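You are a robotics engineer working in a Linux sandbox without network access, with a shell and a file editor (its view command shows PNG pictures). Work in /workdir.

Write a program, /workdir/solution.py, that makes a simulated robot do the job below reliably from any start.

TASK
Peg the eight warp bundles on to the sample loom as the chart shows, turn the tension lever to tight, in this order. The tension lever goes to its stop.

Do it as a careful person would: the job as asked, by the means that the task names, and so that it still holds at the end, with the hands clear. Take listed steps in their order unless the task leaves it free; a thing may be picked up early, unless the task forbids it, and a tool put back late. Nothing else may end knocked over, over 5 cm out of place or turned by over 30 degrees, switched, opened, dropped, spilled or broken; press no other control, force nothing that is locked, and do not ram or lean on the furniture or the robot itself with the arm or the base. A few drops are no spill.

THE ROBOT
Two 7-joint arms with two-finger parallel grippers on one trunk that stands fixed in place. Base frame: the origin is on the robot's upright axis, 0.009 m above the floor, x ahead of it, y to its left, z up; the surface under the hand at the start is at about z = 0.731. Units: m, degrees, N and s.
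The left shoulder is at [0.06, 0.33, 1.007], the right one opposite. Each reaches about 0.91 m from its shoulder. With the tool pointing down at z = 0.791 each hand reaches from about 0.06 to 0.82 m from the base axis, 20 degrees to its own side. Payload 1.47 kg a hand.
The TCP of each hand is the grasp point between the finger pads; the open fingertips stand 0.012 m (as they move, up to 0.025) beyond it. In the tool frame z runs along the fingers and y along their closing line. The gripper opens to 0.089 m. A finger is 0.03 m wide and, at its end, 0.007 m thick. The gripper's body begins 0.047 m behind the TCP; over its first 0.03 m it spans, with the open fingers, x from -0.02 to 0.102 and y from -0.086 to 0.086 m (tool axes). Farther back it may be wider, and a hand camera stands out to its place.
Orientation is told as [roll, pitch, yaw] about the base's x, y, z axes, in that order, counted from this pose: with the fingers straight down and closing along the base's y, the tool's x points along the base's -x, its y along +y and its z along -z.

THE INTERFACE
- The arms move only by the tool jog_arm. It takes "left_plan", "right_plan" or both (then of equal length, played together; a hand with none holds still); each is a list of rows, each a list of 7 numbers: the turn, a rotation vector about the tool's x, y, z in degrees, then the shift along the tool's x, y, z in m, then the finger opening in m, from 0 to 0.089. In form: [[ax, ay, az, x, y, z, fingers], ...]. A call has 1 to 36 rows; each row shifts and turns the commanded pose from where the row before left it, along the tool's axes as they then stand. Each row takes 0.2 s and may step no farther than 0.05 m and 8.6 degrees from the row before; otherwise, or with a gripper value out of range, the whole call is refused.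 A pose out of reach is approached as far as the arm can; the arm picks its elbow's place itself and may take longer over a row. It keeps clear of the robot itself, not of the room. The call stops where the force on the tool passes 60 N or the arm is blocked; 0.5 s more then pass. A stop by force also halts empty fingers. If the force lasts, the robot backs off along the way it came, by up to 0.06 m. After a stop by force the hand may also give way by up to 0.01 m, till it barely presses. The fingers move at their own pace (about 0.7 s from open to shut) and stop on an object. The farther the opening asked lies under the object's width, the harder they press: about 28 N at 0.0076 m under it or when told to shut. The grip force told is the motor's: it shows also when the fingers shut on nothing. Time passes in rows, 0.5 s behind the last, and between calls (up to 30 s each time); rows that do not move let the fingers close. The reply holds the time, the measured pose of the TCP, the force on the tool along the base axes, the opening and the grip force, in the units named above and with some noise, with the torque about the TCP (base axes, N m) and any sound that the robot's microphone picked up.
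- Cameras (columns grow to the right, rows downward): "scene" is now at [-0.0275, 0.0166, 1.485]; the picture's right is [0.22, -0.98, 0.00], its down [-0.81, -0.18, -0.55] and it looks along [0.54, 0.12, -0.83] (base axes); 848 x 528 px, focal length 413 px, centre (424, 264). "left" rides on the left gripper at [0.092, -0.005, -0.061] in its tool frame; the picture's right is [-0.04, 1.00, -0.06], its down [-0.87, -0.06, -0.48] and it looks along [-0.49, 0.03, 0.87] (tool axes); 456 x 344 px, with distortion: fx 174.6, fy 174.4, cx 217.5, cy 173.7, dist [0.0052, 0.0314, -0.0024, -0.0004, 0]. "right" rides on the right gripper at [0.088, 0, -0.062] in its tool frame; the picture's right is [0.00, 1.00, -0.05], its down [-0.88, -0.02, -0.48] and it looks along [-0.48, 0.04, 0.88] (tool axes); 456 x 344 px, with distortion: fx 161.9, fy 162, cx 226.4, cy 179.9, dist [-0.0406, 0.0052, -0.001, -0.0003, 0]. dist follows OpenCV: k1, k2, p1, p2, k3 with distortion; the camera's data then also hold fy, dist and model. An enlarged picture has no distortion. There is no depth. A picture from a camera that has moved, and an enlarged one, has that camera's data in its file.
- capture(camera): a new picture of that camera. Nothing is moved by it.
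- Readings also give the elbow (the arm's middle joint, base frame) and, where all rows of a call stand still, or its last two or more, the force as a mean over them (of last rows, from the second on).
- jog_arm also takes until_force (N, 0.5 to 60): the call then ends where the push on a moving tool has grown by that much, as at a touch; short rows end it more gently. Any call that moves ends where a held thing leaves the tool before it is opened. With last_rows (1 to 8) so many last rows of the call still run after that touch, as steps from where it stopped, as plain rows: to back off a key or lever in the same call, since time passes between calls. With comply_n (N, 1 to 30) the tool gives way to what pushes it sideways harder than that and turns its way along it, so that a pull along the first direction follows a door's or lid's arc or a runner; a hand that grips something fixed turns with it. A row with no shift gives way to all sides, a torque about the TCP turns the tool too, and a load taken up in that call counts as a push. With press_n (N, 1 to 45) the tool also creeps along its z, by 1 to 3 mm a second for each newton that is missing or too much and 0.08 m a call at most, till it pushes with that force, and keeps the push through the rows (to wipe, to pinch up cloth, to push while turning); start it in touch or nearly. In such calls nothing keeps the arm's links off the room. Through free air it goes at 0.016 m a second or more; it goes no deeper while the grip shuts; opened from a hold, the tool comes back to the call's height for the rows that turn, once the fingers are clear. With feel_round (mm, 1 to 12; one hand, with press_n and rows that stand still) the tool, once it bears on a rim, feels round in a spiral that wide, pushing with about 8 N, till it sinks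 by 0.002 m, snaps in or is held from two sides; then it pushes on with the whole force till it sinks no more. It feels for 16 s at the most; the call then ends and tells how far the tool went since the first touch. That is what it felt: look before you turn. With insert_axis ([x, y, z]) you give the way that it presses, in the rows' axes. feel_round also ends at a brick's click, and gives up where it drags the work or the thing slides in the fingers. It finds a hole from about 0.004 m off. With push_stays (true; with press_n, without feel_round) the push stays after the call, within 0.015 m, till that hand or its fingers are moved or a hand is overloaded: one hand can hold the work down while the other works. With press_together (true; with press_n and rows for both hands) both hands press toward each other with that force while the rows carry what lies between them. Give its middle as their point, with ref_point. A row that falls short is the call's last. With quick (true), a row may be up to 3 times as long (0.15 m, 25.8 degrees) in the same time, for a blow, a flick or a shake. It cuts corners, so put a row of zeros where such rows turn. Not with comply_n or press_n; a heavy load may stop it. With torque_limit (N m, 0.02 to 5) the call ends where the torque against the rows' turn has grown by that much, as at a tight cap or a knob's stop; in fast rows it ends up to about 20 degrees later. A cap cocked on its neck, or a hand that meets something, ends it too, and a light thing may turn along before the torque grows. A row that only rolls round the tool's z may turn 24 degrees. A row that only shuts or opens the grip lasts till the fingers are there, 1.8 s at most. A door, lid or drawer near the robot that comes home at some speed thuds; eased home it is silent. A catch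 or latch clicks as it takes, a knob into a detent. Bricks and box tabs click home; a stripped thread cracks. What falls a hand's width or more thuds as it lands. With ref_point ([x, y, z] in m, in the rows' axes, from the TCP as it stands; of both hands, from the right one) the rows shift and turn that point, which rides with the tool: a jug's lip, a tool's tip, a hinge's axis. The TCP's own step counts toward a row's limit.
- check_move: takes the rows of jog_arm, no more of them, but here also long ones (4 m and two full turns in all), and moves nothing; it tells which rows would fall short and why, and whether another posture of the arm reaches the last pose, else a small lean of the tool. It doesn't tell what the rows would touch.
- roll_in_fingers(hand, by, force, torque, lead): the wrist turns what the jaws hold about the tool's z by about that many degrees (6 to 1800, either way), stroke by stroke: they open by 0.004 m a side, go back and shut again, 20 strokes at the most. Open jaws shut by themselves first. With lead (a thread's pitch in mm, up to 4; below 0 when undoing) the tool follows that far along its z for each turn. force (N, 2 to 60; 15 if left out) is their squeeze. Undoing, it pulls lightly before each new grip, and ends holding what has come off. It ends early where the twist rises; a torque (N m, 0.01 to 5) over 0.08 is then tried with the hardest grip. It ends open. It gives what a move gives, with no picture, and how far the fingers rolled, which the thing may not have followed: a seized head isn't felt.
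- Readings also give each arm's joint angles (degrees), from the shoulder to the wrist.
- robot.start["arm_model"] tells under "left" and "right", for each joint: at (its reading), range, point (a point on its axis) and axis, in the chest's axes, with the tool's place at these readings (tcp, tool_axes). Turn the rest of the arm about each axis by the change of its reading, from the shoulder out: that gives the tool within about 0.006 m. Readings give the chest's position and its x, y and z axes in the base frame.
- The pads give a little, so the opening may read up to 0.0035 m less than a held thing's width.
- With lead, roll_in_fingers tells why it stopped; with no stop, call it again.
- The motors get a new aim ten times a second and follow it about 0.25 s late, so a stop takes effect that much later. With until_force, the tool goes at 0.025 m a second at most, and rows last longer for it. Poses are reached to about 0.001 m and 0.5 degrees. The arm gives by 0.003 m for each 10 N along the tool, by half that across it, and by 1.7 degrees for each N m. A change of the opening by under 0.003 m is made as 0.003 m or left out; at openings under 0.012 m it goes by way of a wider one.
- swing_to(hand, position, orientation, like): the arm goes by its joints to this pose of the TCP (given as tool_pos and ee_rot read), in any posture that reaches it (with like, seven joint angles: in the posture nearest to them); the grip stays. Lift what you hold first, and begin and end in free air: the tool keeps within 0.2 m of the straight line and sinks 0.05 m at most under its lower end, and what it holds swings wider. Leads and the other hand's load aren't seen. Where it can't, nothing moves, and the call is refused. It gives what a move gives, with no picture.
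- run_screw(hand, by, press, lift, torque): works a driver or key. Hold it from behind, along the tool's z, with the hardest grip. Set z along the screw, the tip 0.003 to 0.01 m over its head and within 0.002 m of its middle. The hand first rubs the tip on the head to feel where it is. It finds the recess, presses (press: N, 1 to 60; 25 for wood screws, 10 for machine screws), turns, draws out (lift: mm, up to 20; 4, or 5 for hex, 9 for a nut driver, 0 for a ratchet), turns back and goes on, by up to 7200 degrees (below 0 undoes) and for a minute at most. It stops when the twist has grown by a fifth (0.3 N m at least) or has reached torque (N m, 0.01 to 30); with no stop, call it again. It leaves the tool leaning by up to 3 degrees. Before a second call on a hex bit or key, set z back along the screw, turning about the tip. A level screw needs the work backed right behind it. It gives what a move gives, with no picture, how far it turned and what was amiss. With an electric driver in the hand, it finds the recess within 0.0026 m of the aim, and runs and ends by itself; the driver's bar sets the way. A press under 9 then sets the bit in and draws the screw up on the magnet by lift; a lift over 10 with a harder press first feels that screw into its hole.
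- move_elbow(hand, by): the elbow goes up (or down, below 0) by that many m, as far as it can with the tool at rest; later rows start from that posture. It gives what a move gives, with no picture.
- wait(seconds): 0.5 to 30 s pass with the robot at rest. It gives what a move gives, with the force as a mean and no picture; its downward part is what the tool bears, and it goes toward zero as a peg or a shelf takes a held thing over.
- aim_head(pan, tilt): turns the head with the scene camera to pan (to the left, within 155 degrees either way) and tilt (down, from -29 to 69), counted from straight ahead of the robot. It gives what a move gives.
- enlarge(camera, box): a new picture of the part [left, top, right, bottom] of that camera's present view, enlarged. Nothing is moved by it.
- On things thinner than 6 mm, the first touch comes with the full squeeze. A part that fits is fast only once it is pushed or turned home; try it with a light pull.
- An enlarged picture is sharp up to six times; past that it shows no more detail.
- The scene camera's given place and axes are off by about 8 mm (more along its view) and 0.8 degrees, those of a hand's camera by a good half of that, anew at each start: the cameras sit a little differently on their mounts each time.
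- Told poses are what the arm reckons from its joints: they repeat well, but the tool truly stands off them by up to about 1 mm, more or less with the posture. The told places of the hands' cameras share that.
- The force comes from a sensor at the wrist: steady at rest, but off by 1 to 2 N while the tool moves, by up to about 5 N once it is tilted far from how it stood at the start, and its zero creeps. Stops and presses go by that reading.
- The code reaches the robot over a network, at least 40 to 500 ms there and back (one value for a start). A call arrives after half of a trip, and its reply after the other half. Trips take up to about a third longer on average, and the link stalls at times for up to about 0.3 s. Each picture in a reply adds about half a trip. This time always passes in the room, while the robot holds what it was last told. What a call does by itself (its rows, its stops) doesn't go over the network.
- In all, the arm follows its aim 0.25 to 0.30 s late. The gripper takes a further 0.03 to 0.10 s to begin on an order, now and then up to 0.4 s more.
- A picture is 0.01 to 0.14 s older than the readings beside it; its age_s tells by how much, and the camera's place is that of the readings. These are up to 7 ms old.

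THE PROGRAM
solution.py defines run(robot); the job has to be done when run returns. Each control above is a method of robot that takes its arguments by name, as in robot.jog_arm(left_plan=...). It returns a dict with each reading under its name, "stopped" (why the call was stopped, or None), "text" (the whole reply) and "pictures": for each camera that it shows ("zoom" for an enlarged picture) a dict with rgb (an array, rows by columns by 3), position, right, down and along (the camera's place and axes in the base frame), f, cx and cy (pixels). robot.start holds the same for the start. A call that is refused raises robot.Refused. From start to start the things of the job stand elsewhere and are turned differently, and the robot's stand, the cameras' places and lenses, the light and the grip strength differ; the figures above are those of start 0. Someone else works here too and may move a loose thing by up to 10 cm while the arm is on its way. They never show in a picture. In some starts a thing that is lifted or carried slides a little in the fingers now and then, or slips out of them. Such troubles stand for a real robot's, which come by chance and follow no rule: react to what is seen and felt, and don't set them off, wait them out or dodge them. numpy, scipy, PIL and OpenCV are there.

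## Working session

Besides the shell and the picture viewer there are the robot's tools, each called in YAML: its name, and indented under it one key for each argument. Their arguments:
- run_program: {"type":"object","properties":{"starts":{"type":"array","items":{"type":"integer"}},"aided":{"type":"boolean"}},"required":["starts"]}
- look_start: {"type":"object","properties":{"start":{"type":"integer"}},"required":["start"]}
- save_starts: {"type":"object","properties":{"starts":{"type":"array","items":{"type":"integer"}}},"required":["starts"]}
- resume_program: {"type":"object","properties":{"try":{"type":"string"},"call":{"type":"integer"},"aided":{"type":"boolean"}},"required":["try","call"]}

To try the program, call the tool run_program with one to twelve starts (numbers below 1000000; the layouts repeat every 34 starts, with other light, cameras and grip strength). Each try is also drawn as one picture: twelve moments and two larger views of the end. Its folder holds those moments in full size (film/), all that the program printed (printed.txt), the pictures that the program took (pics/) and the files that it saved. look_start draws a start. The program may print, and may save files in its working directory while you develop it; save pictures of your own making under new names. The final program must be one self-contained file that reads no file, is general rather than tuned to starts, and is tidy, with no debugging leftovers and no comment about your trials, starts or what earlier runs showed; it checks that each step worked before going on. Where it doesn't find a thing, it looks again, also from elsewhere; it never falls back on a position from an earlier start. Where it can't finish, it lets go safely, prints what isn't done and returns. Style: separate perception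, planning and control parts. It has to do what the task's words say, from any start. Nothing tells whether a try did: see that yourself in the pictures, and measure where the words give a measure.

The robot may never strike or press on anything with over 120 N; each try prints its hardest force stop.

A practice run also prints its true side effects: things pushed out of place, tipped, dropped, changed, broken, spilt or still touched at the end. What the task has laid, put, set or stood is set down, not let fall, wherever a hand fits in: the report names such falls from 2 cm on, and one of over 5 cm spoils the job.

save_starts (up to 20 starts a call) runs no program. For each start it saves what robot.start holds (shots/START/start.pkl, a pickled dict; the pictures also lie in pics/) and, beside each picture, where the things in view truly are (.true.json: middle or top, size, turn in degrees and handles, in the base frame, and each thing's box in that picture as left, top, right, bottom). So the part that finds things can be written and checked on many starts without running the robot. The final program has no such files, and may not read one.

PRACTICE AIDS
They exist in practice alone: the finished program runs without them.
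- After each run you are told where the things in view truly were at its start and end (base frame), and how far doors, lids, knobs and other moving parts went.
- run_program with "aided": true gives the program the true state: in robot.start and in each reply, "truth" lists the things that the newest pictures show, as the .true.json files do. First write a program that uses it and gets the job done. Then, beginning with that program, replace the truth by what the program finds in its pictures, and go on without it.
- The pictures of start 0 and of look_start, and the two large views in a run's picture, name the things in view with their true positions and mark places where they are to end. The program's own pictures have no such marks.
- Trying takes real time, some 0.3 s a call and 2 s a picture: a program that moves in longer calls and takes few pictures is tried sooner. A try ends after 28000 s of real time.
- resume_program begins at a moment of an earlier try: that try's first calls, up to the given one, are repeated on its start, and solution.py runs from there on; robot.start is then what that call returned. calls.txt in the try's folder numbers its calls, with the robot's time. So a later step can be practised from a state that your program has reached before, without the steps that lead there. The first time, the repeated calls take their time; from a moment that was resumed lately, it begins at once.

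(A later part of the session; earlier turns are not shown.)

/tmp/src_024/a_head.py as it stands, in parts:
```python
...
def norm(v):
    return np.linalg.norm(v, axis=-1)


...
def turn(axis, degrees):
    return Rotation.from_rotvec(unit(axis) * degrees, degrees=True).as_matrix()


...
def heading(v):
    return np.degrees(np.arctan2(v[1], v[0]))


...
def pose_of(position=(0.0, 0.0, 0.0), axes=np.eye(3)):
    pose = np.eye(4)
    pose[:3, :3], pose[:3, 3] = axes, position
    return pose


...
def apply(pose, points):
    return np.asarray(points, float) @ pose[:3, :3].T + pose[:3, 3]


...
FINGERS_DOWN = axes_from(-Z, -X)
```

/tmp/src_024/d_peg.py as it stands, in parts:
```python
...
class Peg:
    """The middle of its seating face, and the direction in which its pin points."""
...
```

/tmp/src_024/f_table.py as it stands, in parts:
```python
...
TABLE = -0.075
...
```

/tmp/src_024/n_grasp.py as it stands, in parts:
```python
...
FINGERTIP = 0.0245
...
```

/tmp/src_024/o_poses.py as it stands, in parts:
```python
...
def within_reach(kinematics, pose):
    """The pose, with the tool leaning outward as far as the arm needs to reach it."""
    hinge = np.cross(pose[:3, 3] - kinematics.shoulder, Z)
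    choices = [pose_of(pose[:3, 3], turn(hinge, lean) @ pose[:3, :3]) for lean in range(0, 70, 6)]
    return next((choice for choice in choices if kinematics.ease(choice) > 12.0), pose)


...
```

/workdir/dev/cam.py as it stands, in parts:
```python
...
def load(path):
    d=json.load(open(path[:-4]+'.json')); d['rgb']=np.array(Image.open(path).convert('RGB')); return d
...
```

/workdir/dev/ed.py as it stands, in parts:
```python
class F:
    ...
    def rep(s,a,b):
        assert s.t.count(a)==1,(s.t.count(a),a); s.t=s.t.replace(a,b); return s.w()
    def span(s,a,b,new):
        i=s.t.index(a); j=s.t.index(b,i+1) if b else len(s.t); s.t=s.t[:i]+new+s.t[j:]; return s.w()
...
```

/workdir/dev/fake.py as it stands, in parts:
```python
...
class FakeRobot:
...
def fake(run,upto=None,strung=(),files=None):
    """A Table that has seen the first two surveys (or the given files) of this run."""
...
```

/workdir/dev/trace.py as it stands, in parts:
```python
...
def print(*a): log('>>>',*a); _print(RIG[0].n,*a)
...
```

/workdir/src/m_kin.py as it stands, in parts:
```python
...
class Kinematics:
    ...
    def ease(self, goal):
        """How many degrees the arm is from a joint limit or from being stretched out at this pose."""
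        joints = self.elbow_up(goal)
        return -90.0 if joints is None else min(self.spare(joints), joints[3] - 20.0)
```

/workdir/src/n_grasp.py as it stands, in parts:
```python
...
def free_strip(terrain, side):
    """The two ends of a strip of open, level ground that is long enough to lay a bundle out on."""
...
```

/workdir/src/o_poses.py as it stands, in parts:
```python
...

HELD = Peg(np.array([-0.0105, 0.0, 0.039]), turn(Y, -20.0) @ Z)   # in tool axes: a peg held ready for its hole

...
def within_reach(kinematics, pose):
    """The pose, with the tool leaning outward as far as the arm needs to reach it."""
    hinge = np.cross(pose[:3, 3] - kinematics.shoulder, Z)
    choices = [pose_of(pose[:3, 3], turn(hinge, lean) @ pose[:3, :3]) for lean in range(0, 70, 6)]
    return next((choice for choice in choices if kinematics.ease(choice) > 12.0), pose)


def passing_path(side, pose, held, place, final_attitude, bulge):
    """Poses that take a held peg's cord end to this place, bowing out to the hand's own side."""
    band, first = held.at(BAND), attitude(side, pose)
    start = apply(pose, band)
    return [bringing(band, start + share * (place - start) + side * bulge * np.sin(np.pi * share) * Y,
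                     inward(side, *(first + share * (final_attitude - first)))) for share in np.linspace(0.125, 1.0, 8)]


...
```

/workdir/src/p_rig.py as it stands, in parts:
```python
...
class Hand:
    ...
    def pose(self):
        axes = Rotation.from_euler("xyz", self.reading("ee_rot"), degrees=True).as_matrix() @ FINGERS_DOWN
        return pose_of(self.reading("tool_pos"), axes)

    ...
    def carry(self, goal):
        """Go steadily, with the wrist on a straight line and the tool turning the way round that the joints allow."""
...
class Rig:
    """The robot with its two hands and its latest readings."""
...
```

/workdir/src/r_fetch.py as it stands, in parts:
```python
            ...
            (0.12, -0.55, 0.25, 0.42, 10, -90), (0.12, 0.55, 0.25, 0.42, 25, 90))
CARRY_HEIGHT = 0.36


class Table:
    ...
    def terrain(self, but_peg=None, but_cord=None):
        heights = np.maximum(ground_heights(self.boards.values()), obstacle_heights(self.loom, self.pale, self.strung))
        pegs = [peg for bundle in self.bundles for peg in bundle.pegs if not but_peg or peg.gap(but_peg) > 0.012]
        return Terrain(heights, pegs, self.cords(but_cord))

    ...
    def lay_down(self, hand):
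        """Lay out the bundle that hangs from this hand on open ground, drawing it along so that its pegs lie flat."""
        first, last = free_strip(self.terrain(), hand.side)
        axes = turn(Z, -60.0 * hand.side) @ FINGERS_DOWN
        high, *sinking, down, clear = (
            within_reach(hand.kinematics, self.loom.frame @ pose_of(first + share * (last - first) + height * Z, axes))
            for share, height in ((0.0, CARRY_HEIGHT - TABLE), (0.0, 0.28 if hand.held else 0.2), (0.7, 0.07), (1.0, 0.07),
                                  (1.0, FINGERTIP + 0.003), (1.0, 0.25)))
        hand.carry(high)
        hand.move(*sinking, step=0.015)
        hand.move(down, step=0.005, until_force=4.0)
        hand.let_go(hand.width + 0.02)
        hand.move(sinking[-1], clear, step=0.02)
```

```bash
cd /workdir && cat src/p_rig.py src/m_kin.py src/n_grasp.py
```

```text
# ======================================================================================
# Control: moving and looking
# ======================================================================================

WIDE_OPEN = 0.089
MOST_ROWS = 36
ARM_GIVE = np.array([0.00015, 0.00015, 0.0003])   # per newton, with the fingers down
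SWING_ROWS = 5                     # as long as one swing of a peg on its cord
CLEAR_SIGHT = turn(Y, -19.0) @ Z   # in tool axes: where the hand camera sees past the fingers


class Trouble(Exception):
    """A step did not work."""


def insist(condition, complaint):
    if not condition:
        raise Trouble(complaint)


def attempt(action, *arguments):
    """Whether the action worked; if not, the reason is printed."""
    try:
        action(*arguments)
    except Trouble as trouble:
        print(f"Setback: {trouble}.")
        return False
    return True


def pace(rows, steady):
    """The share of a move that is done after each of at least so many rows.

    A steady move speeds up and slows down over one swing of a hanging peg, and so leaves it at rest.
    """
    count = int(rows) + 1
    speeds = np.convolve(np.ones(count + -count % SWING_ROWS), np.ones(SWING_ROWS)) if steady else np.ones(count)
    return np.cumsum(speeds) / speeds.sum()


class Hand:
    """One arm with its gripper and camera."""

    def __init__(self, rig, name):
        self.rig, self.name = rig, name
        self.side = 1.0 if name == "left" else -1.0
        start = rig.robot.start
        chest = pose_of(start["chest position"], np.array(start["chest axes"]).T)
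        self.kinematics = Kinematics(start["arm_model"][name], chest)
        self.lens = start["pictures"][name]
        self.told_mount = inverse(self.pose) @ camera_pose(self.lens)
        self.correction, self.gains = np.eye(4), np.ones(3)
        self.aim = self.pose
        self.opening = min(self.width, WIDE_OPEN)
        self.held = None

    def reading(self, name):
        return np.array(self.rig.readings[f"{self.name}_{name}"], float)

    @property
    def pose(self):
        axes = Rotation.from_euler("xyz", self.reading("ee_rot"), degrees=True).as_matrix() @ FINGERS_DOWN
        return pose_of(self.reading("tool_pos"), axes)

    @property
    def width(self):
        return float(self.reading("gripper_width"))

    @property
    def force(self):
        return self.reading("force")

    @property
    def has_peg(self):
        """Whether the fingers are shut on a peg, across it or from end to end."""
        return bool(self.held) and self.opening == 0.0 and (0.012 < self.width < 0.0178 or 0.040 < self.width < 0.051)

    @property
    def joints(self):
        return self.reading("joint angles")

    @property
    def mount(self):
        return self.told_mount @ self.correction

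    @property
    def other(self):
        return self.rig.right if self is self.rig.left else self.rig.left

    def move(self, *poses, opening=None, **options):
        if opening is not None:
            self.opening = opening
        return self.rig.move({self: poses}, **options)

    def grip(self, opening):
        return self.move(self.aim, opening=opening)

    def let_go(self, opening):
        self.held = None
        self.grip(opening)

    def swing(self, goal):
        """Go briskly through free air, and end with the elbow up. Returns whether the goal was reached."""
        joints, angles = self.kinematics.elbow_up(goal), roll_pitch_yaw(goal[:3, :3] @ FINGERS_DOWN.T)
        if joints is None:
            return False
        try:
            reply = self.rig.call("swing_to", hand=self.name, position=goal[:3, 3].tolist(),
                                  orientation=angles.tolist(), like=joints.tolist())
        except Trouble:
            return self.carry(goal)
        self.aim = goal
        return self.arrived(reply)

    def carry(self, goal):
        """Go steadily, with the wrist on a straight line and the tool turning the way round that the joints allow."""
        first, last, to_wrist = self.joints, self.kinematics.elbow_up(goal), pose_of(self.kinematics.wrist)
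        insist(last is not None, f"the {self.name} hand cannot reach {np.round(goal[:3, 3], 2)}")

        def axes(share):
            return self.kinematics.forward(first + share * (last - first))[0][:3, :3]

        def on_way(share):
            rest = blend(*ends, share)
            return pose_of(rest[:3, 3], axes(share) @ rest[:3, :3]) @ inverse(to_wrist)

        ends = [pose_of((pose @ to_wrist)[:3, 3], axes(share).T @ pose[:3, :3]) for share, pose in enumerate((self.aim, goal))]
        tenths = [inverse(on_way(k / 10)) @ on_way(k / 10 + 0.1) for k in range(10)]
        rows = 10 * max(max(norm(way[:3, 3]) / 0.04, norm(rotvec(way[:3, :3])) / 7.5) for way in tenths)
        return self.move(*map(on_way, pace(rows, steady=True)))

    def feel_toward(self, goal, step, free_force, most):
        """Go toward the goal in single short steps till the load passes the most; returns whether it did."""
        origin = self.aim
        for share in pace(norm(goal[:3, 3] - origin[:3, 3]) / step, steady=False):
            self.move(blend(origin, goal, share), loaded=True)
            if norm(self.force - free_force) > most:
                return True
        return False

    def relax(self, free_force):
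        """Give way till the tool bears next to no load."""
        for _ in range(5):
            load = self.force - free_force
            if norm(load) < 3.5:
                break
            self.move(shifted(self.aim, load * ARM_GIVE), loaded=True)

    def arrived(self, reply, loaded=False):
        """Whether the tool is where it was sent. Later moves go on from where it is.

        Under load the arm gives: it then stands off its aim without having failed, and keeps that aim.
        """
        if loaded and not reply["stopped"]:
            return True
        there, self.aim = self.is_at(self.aim), self.pose
        return there and not reply["stopped"]

    def is_at(self, goal):
        off = inverse(goal) @ self.pose
        return norm(off[:3, 3]) < 0.008 and norm(rotvec(off[:3, :3])) < 4.0

    def bearing(self, target):
        return heading(target - self.kinematics.shoulder)

    def viewpoint(self, target, distance, yaw, tilt=0.0, toward=0.0):
        """The tool pose that shows the target from this distance, looking down but for a tilt toward a heading."""
        axes = turn(turn(Z, toward) @ Y, -tilt) @ turn(Z, yaw) @ turn(Y, 19.0) @ FINGERS_DOWN
        return pose_of(target - axes @ (self.mount[:3, 3] + distance * CLEAR_SIGHT), axes)

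    def box_round(self, points):
        """The part of the camera's own picture that holds these points."""
        lens = self.lens
        local = apply(inverse(self.pose @ self.mount), np.reshape(points, (-1, 3)))
        flat = np.clip(local[:, :2] / np.maximum(local[:, 2:], 1e-3), -1.7, 1.7)
        squared = np.minimum(norm(flat) ** 2, 2.0)[:, None]
        k1, k2 = lens.get("dist", [0.0, 0.0])[:2]
        pixels = lens["f"] * flat * (1 + k1 * squared + k2 * squared ** 2) + [lens["cx"], lens["cy"]]
        size = np.array(lens["rgb"].shape[1::-1])
        low = np.clip(pixels.min(0), 0, size - 40)
        return np.r_[low, np.clip(pixels.max(0), low + 40, size)]

    def enlarge(self, box):
        picture = self.rig.call("enlarge", camera=self.name, box=[int(round(b)) for b in box])["pictures"]["zoom"]
        view = view_of(picture)
        return view.seen_from(view.pose @ self.correction)

    def look(self, points, margin=0.0):
        """An enlarged picture of these points and a margin round them."""
        around = np.reshape(points, (-1, 1, 3)) + margin * np.vstack([np.eye(3), -np.eye(3)])
        return self.enlarge(self.box_round(around))

    def look_sharply(self, points):
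        """A picture of these points, put together from enlargements of its quarters."""
        left, top, right, bottom = box = self.box_round(points)
        x, y = (left + right) / 2, (top + bottom) / 2
        return stitch(self.enlarge(box), [self.enlarge([a, c, b, d]) for a, b in ((left, x + 2), (x - 2, right))
                                          for c, d in ((top, y + 2), (y - 2, bottom))])


class Rig:
    """The robot with its two hands and its latest readings."""

    def __init__(self, robot):
        self.robot = robot
        self.readings, self.clicks = robot.start, 0
        self.left, self.right = self.hands = Hand(self, "left"), Hand(self, "right")

    def call(self, control, **arguments):
        try:
            reply = getattr(self.robot, control)(**arguments)
        except self.robot.Refused as refusal:
            raise Trouble(f"{control} was refused: {refusal}") from refusal
        if "left_tool_pos" in reply:
            self.readings = reply
        self.clicks += any(line.startswith("heard") and ("snap" in line or "click" in line)
                           for line in reply["text"].splitlines())
        return reply

    def wait(self, seconds):
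        return self.call("wait", seconds=seconds)

    def move(self, paths, step=0.045, swivel=8.0, steady=False, loaded=False, **options):
        """Take the hands through their poses together, in rows of at most this step and swivel.

        Returns whether all arrived.
        """
        tracks = {hand: [hand.aim] for hand in paths}
        for goals in zip(*paths.values()):
            legs = [(track, track[-1], goal) for track, goal in zip(tracks.values(), goals)]
            ways = [inverse(origin) @ goal for _, origin, goal in legs]
            rows = max(max(norm(way[:3, 3]) / step, norm(rotvec(way[:3, :3])) / swivel) for way in ways)
            for track, origin, goal in legs:
                track += [blend(origin, goal, share) for share in pace(rows, steady)]
        for first in range(0, len(next(iter(tracks.values()))) - 1, MOST_ROWS):
            plans = {}
            for hand, track in tracks.items():
                part = track[first:first + MOST_ROWS + 1]
                ways = [inverse(a) @ b for a, b in zip(part, part[1:])]
                plans[f"{hand.name}_plan"] = [np.r_[rotvec(w[:3, :3]), w[:3, 3], hand.opening].tolist() for w in ways]
            reply = self.call("jog_arm", **plans, **options)
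            for hand, track in tracks.items():
                hand.aim = track[:first + MOST_ROWS + 1][-1]
            if not all([hand.arrived(reply, loaded) for hand in tracks]):
                return False
        return True


# ======================================================================================
# Planning: the arms
# ======================================================================================

class Kinematics:
    """One arm's joints, in degrees. The arm has to stay where y is negative in the frame of its fence."""

    def __init__(self, model, chest):
        self.at, self.limits = np.array(model["at"]), np.array(model["range"])
        self.points = apply(chest, model["point"])
        self.axes = unit(np.array(model["axis"]) @ chest[:3, :3].T)
        self.skews = np.array([np.cross(np.eye(3), axis) for axis in self.axes])
        tool_axes = Rotation.from_matrix(np.array(model["tool_axes"]).T).as_matrix()
        self.tool = chest @ pose_of(model["tcp"], tool_axes)
        self.shoulder, self.wrist = self.points[0], apply(inverse(self.tool), self.points[5])
        self.fence = pose_of(2.0 * Y)

    def forward(self, joints):
        """The tool's pose, and a point and the direction of each joint's axis."""
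        moved, points, axes = np.eye(4), [], []
        for angle, point, axis, skew in zip(np.radians(joints - self.at), self.points, self.axes, self.skews):
            points.append(apply(moved, point))
            axes.append(moved[:3, :3] @ axis)
            turned = np.eye(3) + np.sin(angle) * skew + (1 - np.cos(angle)) * skew @ skew
            moved = moved @ pose_of(point - turned @ point, turned)
        return moved @ self.tool, np.array(points), np.array(axes)

    def solve(self, goal, joints, free=np.ones(7)):
        """The posture nearest to `joints` that reaches the goal, limits aside; None if there is none."""
        for _ in range(50):
            tool, points, axes = self.forward(joints)
            error = np.r_[goal[:3, 3] - tool[:3, 3], 0.3 * np.radians(rotvec(goal[:3, :3] @ tool[:3, :3].T))]
            if norm(error) < 3e-4:
                return joints
            jacobian = np.vstack([np.cross(axes, tool[:3, 3] - points).T, 0.3 * axes.T]) * free
            step = np.degrees(jacobian.T @ np.linalg.solve(jacobian @ jacobian.T + 2e-4 * np.eye(6), error))
            joints = joints + step * min(1.0, 20.0 / np.abs(step).max())
        return None

    def spare(self, joints):
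        """How far the posture is from the nearest joint limit."""
        return np.min([joints - self.limits[:, 0], self.limits[:, 1] - joints])

    def is_within_fence(self, joints):
        tool, points, _ = self.forward(joints)
        parts = np.vstack([points[[3, 5]], apply(tool, [self.wrist * Z, [0.09, 0.0, -0.07], [0.0, 0.0, -0.03]])])
        return np.all(apply(inverse(self.fence), parts)[:, 1] < -np.array([0.1, 0.1, 0.075, 0.035, 0.075]))

    def elbow_up(self, goal):
        """The posture with the elbow on top and the wrist bent the natural way; None if out of reach."""
        seed = np.array([0.0, 10.0, 0.0, 100.0, 0.0, 80.0, 0.0])
        facing = heading(self.forward(seed)[0][:3, 3] - self.shoulder)
        wrist = goal[:3, 3] - 0.25 * goal[:3, 2]
        seed[0] = wrap(heading(wrist - self.shoulder) - facing) * np.sign(self.axes[0, 2])
        seeds = [seed + [0, 0, 0, 0, twist, 0, 0] for twist in range(-150, 151, 50)]
        seed = max(seeds, key=lambda joints: self.forward(joints)[0][:3, 2] @ goal[:3, 2])
        tool, _, axes = self.forward(seed)
        seed[6] = heading(tool[:3, :3].T @ goal[:3, 0]) * np.sign(axes[6] @ tool[:3, 2])
        joints = self.solve(goal, seed, free=np.array([1, 1, 0, 1, 1, 1, 1]))
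        if joints is None:
            return None
        joints = wrap(joints)
        return joints if self.spare(joints) > 4.0 and self.is_within_fence(joints) else None

    def ease(self, goal):
        """How many degrees the arm is from a joint limit or from being stretched out at this pose."""
        joints = self.elbow_up(goal)
        return -90.0 if joints is None else min(self.spare(joints), joints[3] - 20.0)


# ======================================================================================
# Planning: taking a bundle off the table (all in the loom's frame)
# ======================================================================================

FINGERTIP = 0.0245
APPROACH = 0.09
RADDLE = 0.115
BENCH_END = 0.66   # to the left, where the room's wall is

# From x, to x, from y, to y, top.
LOOM_FLOORS = ((-0.067, 0.270, -0.150, 0.150, -0.065), (-0.067, 0.060, -0.205, -0.150, -0.065))
LOOM_BARS = ((-0.067, 0.016, -0.138, 0.138, 0.0), (0.212, 0.255, -0.138, 0.138, 0.0),
             (RADDLE - 0.007, RADDLE + 0.007, -0.128, 0.128, 0.022))
LEVER_ROOM = (-0.066, 0.020, -0.173, -0.138, 0.065)


@dataclass
class Grasp:
    """A pinch on a peg or, without a peg, on a cord."""
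    pose: np.ndarray
    opening: float
    peg: Peg | None
    cost: float

    @property
    def place(self):
        return self.peg.at(HEAD_MIDDLE) if self.peg else apply(self.pose, FINGERTIP * Z)

    def is_like(self, other):
        return norm(self.place - other.place) < 0.02 and abs(self.pose[:3, 1] @ other.pose[:3, 1]) > 0.7


def block(x0, x1, y0, y1, top):
    x, y, _ = np.moveaxis(PLAN, -1, 0)
    return np.where((x > x0) & (x < x1) & (y > y0) & (y < y1), top, TABLE)


def ground_heights(boards):
    """The height of what a bundle may lie on, for each cell of PLAN."""
    walls = np.interp(PLAN[..., 0], [0.025, 0.07, 0.16, 0.195], [0.008, -0.03, -0.03, 0.008])
    layers = [block(*floor) for floor in LOOM_FLOORS] + [block(-0.067, 0.27, y, y + 0.012, walls) for y in (-0.139, 0.127)]
    for frame, half in boards:
        inset = half - np.abs(apply(inverse(frame), PLAN)[..., :2])
        layers.append(TABLE + (inset.min(-1) > 0.0) * np.where(inset[..., 0] < 0.029, 0.021, 0.006))
    return np.max(layers, 0).astype(np.float32)


def obstacle_heights(loom, pale, strung):
    """The height of the bars, the lever, the strung lanes and what stands at the back, for each cell of PLAN."""
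    behind = ndimage.distance_transform_edt(np.maximum.accumulate(grown(pale, 0.02), 0)) * CELL
    layers = [block(*part) for part in (*LOOM_BARS, LEVER_ROOM)] + [TABLE + np.clip(4.0 * (behind - 0.018), 0.0, 0.3)]
    for _, y, _ in loom.local(loom.holes[APRON, list(strung)]):
        layers.append(block(-PEG_RADIUS, loom.span + PEG_RADIUS, y - PEG_RADIUS, y + PEG_RADIUS, -HEAD_END))
    return np.max(layers, 0).astype(np.float32)


def open_ground(pale, cords):
    """The cells of PLAN beside the loom that are clear of the things at the back and of these cords."""
    taken = (ground_heights([]) > TABLE + 0.001) | np.maximum.accumulate(pale, 0)
    taken[cells(cords)] = True
    return (block(-0.095, 0.3, -0.62, 0.62, 0.0) == 0.0) & ~grown(taken, 0.006)


def settled(peg, eye, ground):
    """The peg, moved along the line of sight to a height at which it can lie on this ground."""
    middle = peg.at(HEAD_MIDDLE)
    floors = ground[cells(peg.at(HEAD_FOOT - 0.003) + 0.003 * np.array([X, -X, Y, -Y]))] + PEG_RADIUS
    floor = floors[np.abs(floors + 0.001 - middle[2]).argmin()]
    height = floor if middle[2] < floor + 0.007 else middle[2]
    return peg.moved(pose_of((middle - eye) * (height - middle[2]) / (middle[2] - eye[2])))


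def draped(bundle, eye, ground):
    """The bundle's cord, moved along the lines of sight to where it hangs from its pegs and from the ground's edges."""
    def on_sight(heights):
        return eye + (bundle.cord - eye) * ((heights - eye[2]) / (LYING - eye[2]))[..., None]

    levels = np.arange(0.012, TABLE, -CELL / 2)[:, None]
    is_under = levels <= cv2.erode(ground, disc(3))[cells(on_sight(levels))] + CORD_RADIUS + CELL / 4
    props = np.where(bundle.shows, levels[is_under.argmax(0), 0], TABLE + CORD_RADIUS)
    for peg in bundle.pegs:
        props[norm(bundle.cord - peg.at(BAND)).argmin()] = peg.at(BAND)[2]
    way = CORD_STEP * np.arange(len(props))
    return on_sight(np.max(props - np.interp(np.abs(way - way[:, None]), [0.0, 0.02, 0.1], [0.0, 0.005, 0.08]), 1))


def runs_through_loom(bundle):
    x, y, _ = bundle.cord[bundle.shows].T
    return np.sum((np.abs(y) < 0.135) & (x > -0.06) & (x < 0.255)) > 2


def finger_reach(opening):
    """How far beyond the TCP the fingertips end when they close on a thing from this opening."""
    return FINGERTIP - 1.6 * (opening - 0.012) ** 2


def gripper_points(opening):
    """Points, in tool axes, on the ends of the fingers as they close and on the rest of the hand."""
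    half, both = opening / 2, np.array([[-1.0], [1.0]])
    ends = [lattice(np.linspace(-0.015, 0.015, 7), (both * (half + np.array(ys))).ravel(), [finger_reach(opening) - back])
            for ys, back in (([-0.004, 0.0, 0.007], 0.0), ([0.014], 0.008))]
    outline = ((0.014, 0.0), (0.014, -0.015), (0.02, -0.022), (0.027, -0.029), (0.039, -0.033), (0.051, -0.037),
               (0.051, -0.06))
    rest = [lattice([-0.018, 0.0, 0.018], both.ravel() * min(half + y, 0.075), [z]) for y, z in outline]
    rest += [lattice(np.linspace(-0.02, 0.102, 9), np.linspace(-0.052, 0.052, 8), [-0.047]),
             lattice([-0.04], np.linspace(-0.045, 0.045, 7), [-0.077]),
             lattice([-0.045, 0.03, 0.11], [-0.055, 0.055], [-0.1, -0.15, -0.25])]
    return [np.vstack([part.reshape(-1, 3) for part in parts]) for parts in (ends, rest)]


class Terrain:
    """What the gripper has to keep clear of."""

    def __init__(self, heights, pegs, cords):
        heights, gives_way = heights.copy(), 0.002
        np.maximum.at(heights, cells(cords[:, None] + CELL * np.array([X, -X, Y, -Y])), cords[:, 2:] + CORD_RADIUS / 2)
        for peg, along in itertools.product(pegs, np.arange(HEAD_END, PIN_TIP - gives_way, CELL / 2)):
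            radius = PEG_RADIUS if along < 0.0 else PIN_RADIUS
            across = np.linspace(-1.0, 1.0, 35) * (radius - gives_way)
            np.maximum.at(heights, cells(peg.at(along) + np.outer(across, unit(np.cross(peg.axis, Z)))),
                          peg.at(along)[2] + np.sqrt(radius ** 2 - across ** 2))
        self.heights, *self.with_margins = (cv2.dilate(heights, disc(margin / CELL)) for margin in (0.001, 0.003, 0.008))

    def gaps(self, poses, opening, ample=False):
        """How far the ends of the fingers, and how far the rest of the hand, could sink from each of these poses."""
        poses, (narrow, wide) = np.reshape(poses, (-1, 4, 4)), self.with_margins
        margins = ((narrow, 0.0015), (wide, 0.007)) if ample else ((self.heights, 0.0015), (narrow, 0.0015))
        for points, (heights, margin) in zip(gripper_points(opening), margins):
            placed = points @ poses[:, :3, :3].transpose(0, 2, 1) + poses[:, None, :3, 3]
            yield np.min(placed[..., 2] - heights[cells(placed)], 1) - margin

    def clearance(self, poses, opening, ample=False):
        return np.minimum(*self.gaps(poses, opening, ample))


class Pinches:
    """Poses that have the fingers, leaning in many ways, astride each of some targets as deep as there is room."""

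    def __init__(self, targets, directions, yaws, opening, terrain):
        self.target, flip, yaw, pitch, roll = lattice(range(len(targets)), [0, 180], yaws, [0, -10, 10, -20, 20, -32, 32],
                                                      [0, -7, 7, -14, 14]).reshape(-1, 5).T
        angles = np.column_stack([np.broadcast_to(directions, len(targets))[self.target] + flip + yaw, pitch, roll])
        self.opening, self.poses = opening, np.tile(np.eye(4), (len(angles), 1, 1))
        self.poses[:, :3, :3] = Rotation.from_euler("ZYX", angles, degrees=True).as_matrix() @ FINGERS_DOWN
        self.poses[:, :3, 3] = targets[self.target] - (finger_reach(opening) - 0.01) * self.poses[:, :3, 2]
        self.poses[:, 2, 3] -= np.minimum(terrain.clearance(self.poses, opening), 0.0)
        are_cramped = [gap < -0.002 for gap in terrain.gaps(self.poses, opening, ample=True)]
        self.costs = np.dot([0.7, 1.5], are_cramped) + (yaw / 35.0) ** 2 + (pitch / 50.0) ** 2 + (roll / 22.0) ** 2

    def locate(self, points):
        """For each pose and point: its distance from the middle along and across the pads, and from the fingertips."""
        x, y, z = np.moveaxis((points - self.poses[:, None, :3, 3]) @ self.poses[:, :3, :3], -1, 0)
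        return np.abs(x), np.abs(y), finger_reach(self.opening) - z

    def count_swept(self, points, beyond=0.0, margin=0.001):
        """For each pose, how many of these points the fingers pass over until they are this far from the middle."""
        along, across, _ = self.locate(points[cKDTree(self.poses[:, :2, 3]).query(points[:, :2])[0] < 0.04])
        return np.sum((along < 0.015 + margin) & (across >= beyond) & (across < self.opening / 2 + 0.005 + margin), 1)

    def grasps(self, peg, hold, costs):
        """Those that get enough of a hold, which goes from 0 to 1."""
        costs = self.costs + 5.0 * (1.0 - hold) ** 2 + costs
        return [Grasp(self.poses[k], self.opening, peg, costs[k]) for k in np.flatnonzero(hold > 0.2)]


def head_grasps(peg, terrain, cords, opening):
    """Ways to pinch the peg across its head."""
    level = unit(np.cross(peg.axis, Z))
    along, aside = lattice([-0.038, -0.035, -0.031, -0.027, -0.022, -0.016, -0.01], [0.0, -0.003, 0.003]).reshape(-1, 2).T
    pinches = Pinches(peg.at(along) + np.outer(aside, level), heading(peg.axis), [0, -15, 15, -30, 30], opening, terrain)
    flanks = peg.at(np.arange(HEAD_END, 0.0, 0.002)) + PEG_RADIUS * np.array([[level], [-level]])
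    off, across, _ = pinches.locate(flanks.reshape(-1, 3))
    play = np.minimum(opening / 2 - np.max(across * (off < 0.016), 1), 0.005)
    off, _, depth = pinches.locate(peg.at(np.arange(HEAD_END + 0.002, HEAD_FOOT, 0.001)))
    hold = np.mean((off < 0.014) * np.clip((depth - 0.0005) / 0.006, 0.0, 1.0), 1) * (play > 0.0015)
    costs = ((aside / 0.008) ** 2 + ((along + 0.026) / 0.025) ** 2)[pinches.target] + ((0.005 - play) / 0.003) ** 2
    return pinches.grasps(peg, hold, costs + np.minimum(pinches.count_swept(cords, beyond=0.005) / 5.0, 2.5) + 5.0 * opening)


def end_grasps(peg, terrain, cords):
    """Ways to pinch the peg from end to end."""
    along, aside = lattice([0.0, -0.003, 0.003], [0.0, -0.005, 0.005, -0.009, 0.009]).reshape(-1, 2).T
    pinches = Pinches(peg.at((HEAD_END + PIN_TIP) / 2 + along) + np.outer(aside, unit(np.cross(peg.axis, Z))),
                      heading(peg.axis) + 90.0, [0], 0.058, terrain)
    off, _, depth = pinches.locate(peg.ends)
    costs = 1.5 + ((along / 0.006) ** 2 + (aside / 0.012) ** 2)[pinches.target]
    return pinches.grasps(peg, np.min((off < 0.011) * np.clip((depth - 0.0005) / 0.005, 0.0, 1.0), 1),
                          costs + np.minimum(pinches.count_swept(cords, beyond=0.021) / 4.0, 2.5))


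def cord_grasps(bundle, terrain, others, opening):
    """Ways to pinch the bundle's cord where it is plainly seen and clear of the other cords."""
    middles = np.flatnonzero(np.convolve(bundle.shows, np.ones(9), "same") == 9)[::2]
    if not len(middles):
        return []
    middle, yaw, slide = lattice(middles, [0, -30, 30], [0, -1, 1]).reshape(-1, 3).T
    stretches = bundle.cord[middle[:, None] + np.arange(-4, 5)]
    directions = heading((stretches[:, -3] - stretches[:, 2]).T) + yaw
    slides = np.array([turn(Z, direction) @ X for direction in directions]) * 0.011 * slide[:, None]
    pinches = Pinches(stretches[:, 2:-2].mean(1) + slides, directions, [0], opening, terrain)
    off, across, depth = pinches.locate(stretches[pinches.target])
    is_between = (off < 0.015) & (across < opening / 2 - 0.003)
    sinking = np.minimum(terrain.clearance(pinches.poses, 0.008) + 0.0015, 0.0035)
    hold = np.minimum(np.sum(is_between * np.clip((depth + sinking[:, None]) / 0.0015, 0.0, 1.0), 1) / 5.0, 1.0)
    can_shut = (sinking > 0.0) & (pinches.count_swept(others, margin=0.005) == 0)
    costs = (pinches.count_swept(bundle.cord, margin=0.0) - is_between.sum(1)) / 3.0
    return pinches.grasps(None, hold * can_shut, costs + 4.0 - 30.0 * opening + ((yaw / 35.0) ** 2)[pinches.target])


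def best_grasp(grasps, terrain, surcharge):
    """The cheapest grasp that can be approached, or None. `surcharge` gives what a grasp costs for other reasons."""
    best, tried = None, set()
    for grasp in sorted(grasps, key=lambda grasp: grasp.cost):
        if best is not None and grasp.cost > best.cost or len(tried) > 60:
            break
        way = [grasp.pose @ pose_of(-back * Z) for back in np.arange(0.01, APPROACH + 0.01, 0.01)]
        if grasp.pose[:3, :3].tobytes() in tried or terrain.clearance(way, grasp.opening).min() < 0.0:
            continue
        tried.add(grasp.pose[:3, :3].tobytes())
        grasp.cost += surcharge(grasp)
        if grasp.cost < (np.inf if best is None else best.cost):
            best = grasp
    return best


def lift_path(grasp, bundle, terrain):
    """Poses that peel the bundle off toward its far end, so that it hardly drags, or draw it out from under a bar."""
    start, far = grasp.pose @ pose_of(-APPROACH * Z), grasp.place
    if runs_through_loom(bundle):
        far = [RADDLE, *far[1:]]
    elif grasp.peg:
        cord = bundle.cord if len(bundle.pegs) > 1 else np.vstack([bundle.cord[0], bundle.cord[bundle.shows]])
        far = max(cord[[0, -1]], key=lambda end: norm(end - grasp.place))
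    over = at_height(pose_of(far, start[:3, :3]), LYING + 0.20)
    path = [blend(start, over, share) for share in np.linspace(0.25, 1.0, 4)]
    path = [shifted(pose, np.clip(0.02 - terrain.clearance(pose, grasp.opening, ample=True)[0], 0.0, 0.08) * Z) for pose in path]
    return [start, *path, at_height(over, LYING + 0.31)]


def free_strip(terrain, side):
    """The two ends of a strip of open, level ground that is long enough to lay a bundle out on."""
    level = cv2.morphologyEx(terrain.heights, cv2.MORPH_GRADIENT, disc(1)) < 0.002
    allowed = block(-0.08, 0.33, *sorted([0.2 * side, 0.56 * side]), 0.0) == 0.0
    room, run = np.minimum(ndimage.distance_transform_edt(allowed & level) * CELL, 0.05), int(0.28 / CELL)
    sums = np.cumsum(room, 0)
    score = 2.0 * (sums[run:] - sums[:-run]) / run + np.minimum(room[run:], room[:-run])
    i, j = np.unravel_index(blur(score, 8.0).argmax(), score.shape)
    return [np.r_[PLAN[row, j, :2], terrain.heights[row, j]] for row in (i + run, i)]
```

```bash
cd /workdir && python3 - <<'E'
exec(open('dev/ed.py').read())
f=F('r')
f.span('''        first, last = free_strip(self.terrain(), hand.side)
''','''        hand.carry(high)
''','''        strip = apply(self.loom.frame, free_strip(self.terrain(), hand.side))
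        high, *sinking, down, clear = laying_path(hand, *strip, self.loom.yaw, 0.28 if hand.held else 0.2)
''')
f.rep('''CARRY_HEIGHT = 0.36
''','')
F('o').rep('''def passing_path(''','''def laying_path(hand, first, last, yaw, hang):
    """Poses that lower a bundle, which hangs this far, on to the ground at `first`, draw it out to `last`, and rise."""
    stages = ((0.0, CARRY_HEIGHT - TABLE), (0.0, hang), (0.7, 0.07), (1.0, 0.07), (1.0, FINGERTIP + 0.003), (1.0, 0.25))

    def path(swivel):
        axes = turn(Z, yaw - swivel * hand.side) @ FINGERS_DOWN
        return [within_reach(hand.kinematics, pose_of(first + share * (last - first) + height * Z, axes))
                for share, height in stages]

    return max(map(path, (60, 90, 30, 120)), key=lambda poses: min(12.0, *map(hand.kinematics.ease, poses)))


def passing_path(''')
F('o').rep('''HELD = Peg(''','''CARRY_HEIGHT = 0.36   # over the loom's bars
HELD = Peg(''')
E
cat dev/ed.py; sed -n '/def lay_down/,$p' src/r_fetch.py; cat dev/fake.py; ls dev; cat build.sh
```

```text
class F:
    def __init__(s,n):
        import glob; s.p=glob.glob(f'/workdir/src/{n}_*.py')[0] if len(n)==1 else n; s.t=open(s.p).read()
    def rep(s,a,b):
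        assert s.t.count(a)==1,(s.t.count(a),a); s.t=s.t.replace(a,b); return s.w()
    def span(s,a,b,new):
        i=s.t.index(a); j=s.t.index(b,i+1) if b else len(s.t); s.t=s.t[:i]+new+s.t[j:]; return s.w()
    def w(s): open(s.p,'w').write(s.t); return s
    def lay_down(self, hand):
        """Lay out the bundle that hangs from this hand on open ground, drawing it along so that its pegs lie flat."""
        strip = apply(self.loom.frame, free_strip(self.terrain(), hand.side))
        high, *sinking, down, clear = laying_path(hand, *strip, self.loom.yaw, 0.28 if hand.held else 0.2)
        hand.carry(high)
        hand.move(*sinking, step=0.015)
        hand.move(down, step=0.005, until_force=4.0)
        hand.let_go(hand.width + 0.02)
        hand.move(sinking[-1], clear, step=0.02)


exec(open('/workdir/dev/lib.py').read())
class FakeRobot:
    class Refused(Exception): pass
    def __init__(s,start): s.start=start
def fake(run,upto=None,strung=(),files=None):
    """A Table that has seen the first two surveys (or the given files) of this run."""
    s=int(run.split('start')[1]); p=f'/workdir/shots/{s}/start.pkl'
    rig=Rig(FakeRobot(pickle.load(open(p if os.path.exists(p) else '/workdir/shots/0/start.pkl','rb'))))
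    nums,corr=pickle.load(open(glob.glob(f'/workdir/runs/{run}/d_*_loom.pkl')[0],'rb'))
    loom=Loom.from_numbers(nums); t=Table(rig,loom,None,set(strung)); t.vs=[]
    fs=sorted(glob.glob(f'/workdir/runs/{run}/d_*_survey.pkl'))
    g=globals(); g['park']=lambda h:None
    def see(f,key):
        view,pegs,pal,_=loadpk(f); t.palette=pal; t.vs.append(view)
        t.look_out=lambda *a:(view,[Peg(*p) for p in pegs]); t.survey(key)
    for k,f in enumerate(fs[:2]): see(f,LOOKOUTS[k])
    if files:
        t.sightings={}; t.vs=[]
        for k,n in enumerate(files): see(f'/workdir/runs/{run}/d_{n:04d}_survey.pkl',LOOKOUTS[k])
    return t
def kind(g): return '-' if g is None else ('CORD' if not g.peg else 'END' if g.opening>0.04 else 'head' if g.opening<0.03 else 'HEAD')+f' {g.cost:.1f}'
base.py
cam.py
e_chart.py
e_choice.py
e_cords.py
e_grasp.py
e_mosaic.py
e_own.py
e_pegs.py
e_table.py
ed.py
fake.py
k_station.py
kin1.py
lg.sh
lib.py
lint.py
mont.py
pinches.py
pv.py
sh.py
sh_out.py
t_catch.py
t_hang.py
t_ins.py
t_insp.py
t_lever.py
t_press.py
t_survey.py
t_survey2.py
t_swing.py
t_util.py
trace.py
cd /workdir; cat src/[a-z]_*.py "$@" > solution.py; python3 -B -c "import solution"
```

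```bash
cd /workdir && cat > /tmp/k_lay.py <<'E'
exec(open('/workdir/dev/fake.py').read())
rig=Rig(FakeRobot(pickle.load(open('/workdir/shots/0/start.pkl','rb'))))
bad=0;n=0
for x,y,yaw in itertools.product((0.30,0.47),(-0.03,0.1,0.22),(-8,8)):
    fr=pose_of([x,y,0.815],turn(Z,yaw))
    rig.left.kinematics.fence=fr@pose_of(BENCH_END*Y)
    for hand in rig.hands:
        for yy in (0.26,0.4,0.51):
            strip=apply(fr,[[0.28,yy*hand.side,TABLE],[-0.03,yy*hand.side,TABLE]])
            p=laying_path(hand,*strip,yaw,0.28)
            e=[round(hand.kinematics.ease(q)) for q in p]; n+=1
            if min(e)<8: bad+=1; print(x,y,yaw,hand.name,yy,e,round(heading(-p[0][:3,0])-yaw))
print(bad,n)
E
time python3 /tmp/k_lay.py
```

```text
0.3 -0.03 -8 right 0.26 [47, 47, 12, -90, -90, 23] 60
0.3 -0.03 -8 right 0.4 [57, 63, 12, -90, -90, 23] 60
0.3 -0.03 -8 right 0.51 [46, 46, 21, 8, 7, 29] 30
0.3 -0.03 8 left 0.26 [39, 39, 15, -90, -90, 16] -60
0.3 -0.03 8 left 0.4 [56, 56, 9, -90, -90, 21] -60
0.3 -0.03 8 left 0.51 [56, 69, 14, -90, -90, 24] -60
0.3 0.1 -8 right 0.26 [51, 61, 21, 9, 7, 30] 90
0.3 0.1 -8 right 0.4 [48, 48, 9, -90, -90, 21] 60
0.3 0.1 -8 right 0.51 [61, 61, 8, -90, -90, 21] 60
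0.3 0.1 8 left 0.26 [55, 55, 13, -90, -90, 23] -60
0.3 0.1 8 left 0.4 [49, 71, 19, 4, -90, 27] -60
0.3 0.22 -8 right 0.4 [33, 33, 16, -90, -90, -90] 60
0.3 0.22 -8 right 0.51 [46, 46, 6, -90, -90, 21] 60
0.3 0.22 8 left 0.26 [46, 68, 20, 5, -90, 27] -60
14 72
real	0m32.426s
user	0m32.343s
sys	0m0.087s
```

```bash
cd /workdir && python3 - <<'E'
exec(open('dev/ed.py').read())
F('o').rep('''    """The pose, with the tool leaning outward as far as the arm needs to reach it."""
    hinge = np.cross(pose[:3, 3] - kinematics.shoulder, Z)
''','''    """The pose, with the tool leaning outward (inward, near the shoulder) as far as the arm needs to reach it."""
    hinge = np.cross(pose[:3, 3] - kinematics.shoulder, Z)
    hinge *= 1.0 if norm(hinge) > 0.3 else -1.0
''')
E
time python3 /tmp/k_lay.py
```

```text
0 72
real	0m25.084s
user	0m25.058s
sys	0m0.085s
```

```bash
cd /workdir && python3 - <<'E'
exec(open('dev/ed.py').read())
F('o').span('''    """The pose, with the tool leaning outward (inward''','''    return next((choice''','''    """The pose, with the tool leaning away from the shoulder or toward it as far as the arm needs to reach it."""
    hinge, leans = np.cross(pose[:3, 3] - kinematics.shoulder, Z), sorted(range(66, -25, -6), key=abs)
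    choices = [pose_of(pose[:3, 3], turn(hinge, lean) @ pose[:3, :3]) for lean in leans]
''')
E
time python3 /tmp/k_lay.py; sh build.sh dev/trace.py; rm -rf /tmp/src_025; cp -r src /tmp/src_025
```

```text
0.3 -0.03 8 left 0.4 [56, 56, 14, 12, -90, 21] -60
0.3 0.1 -8 right 0.4 [48, 48, 14, 13, -90, 21] 60
0.3 0.1 -8 right 0.51 [61, 61, 14, 12, -90, 21] 60
0.3 0.22 -8 right 0.51 [46, 46, 17, -90, -90, 21] 60
4 72
real	0m36.771s
user	0m36.660s
sys	0m0.100s
```

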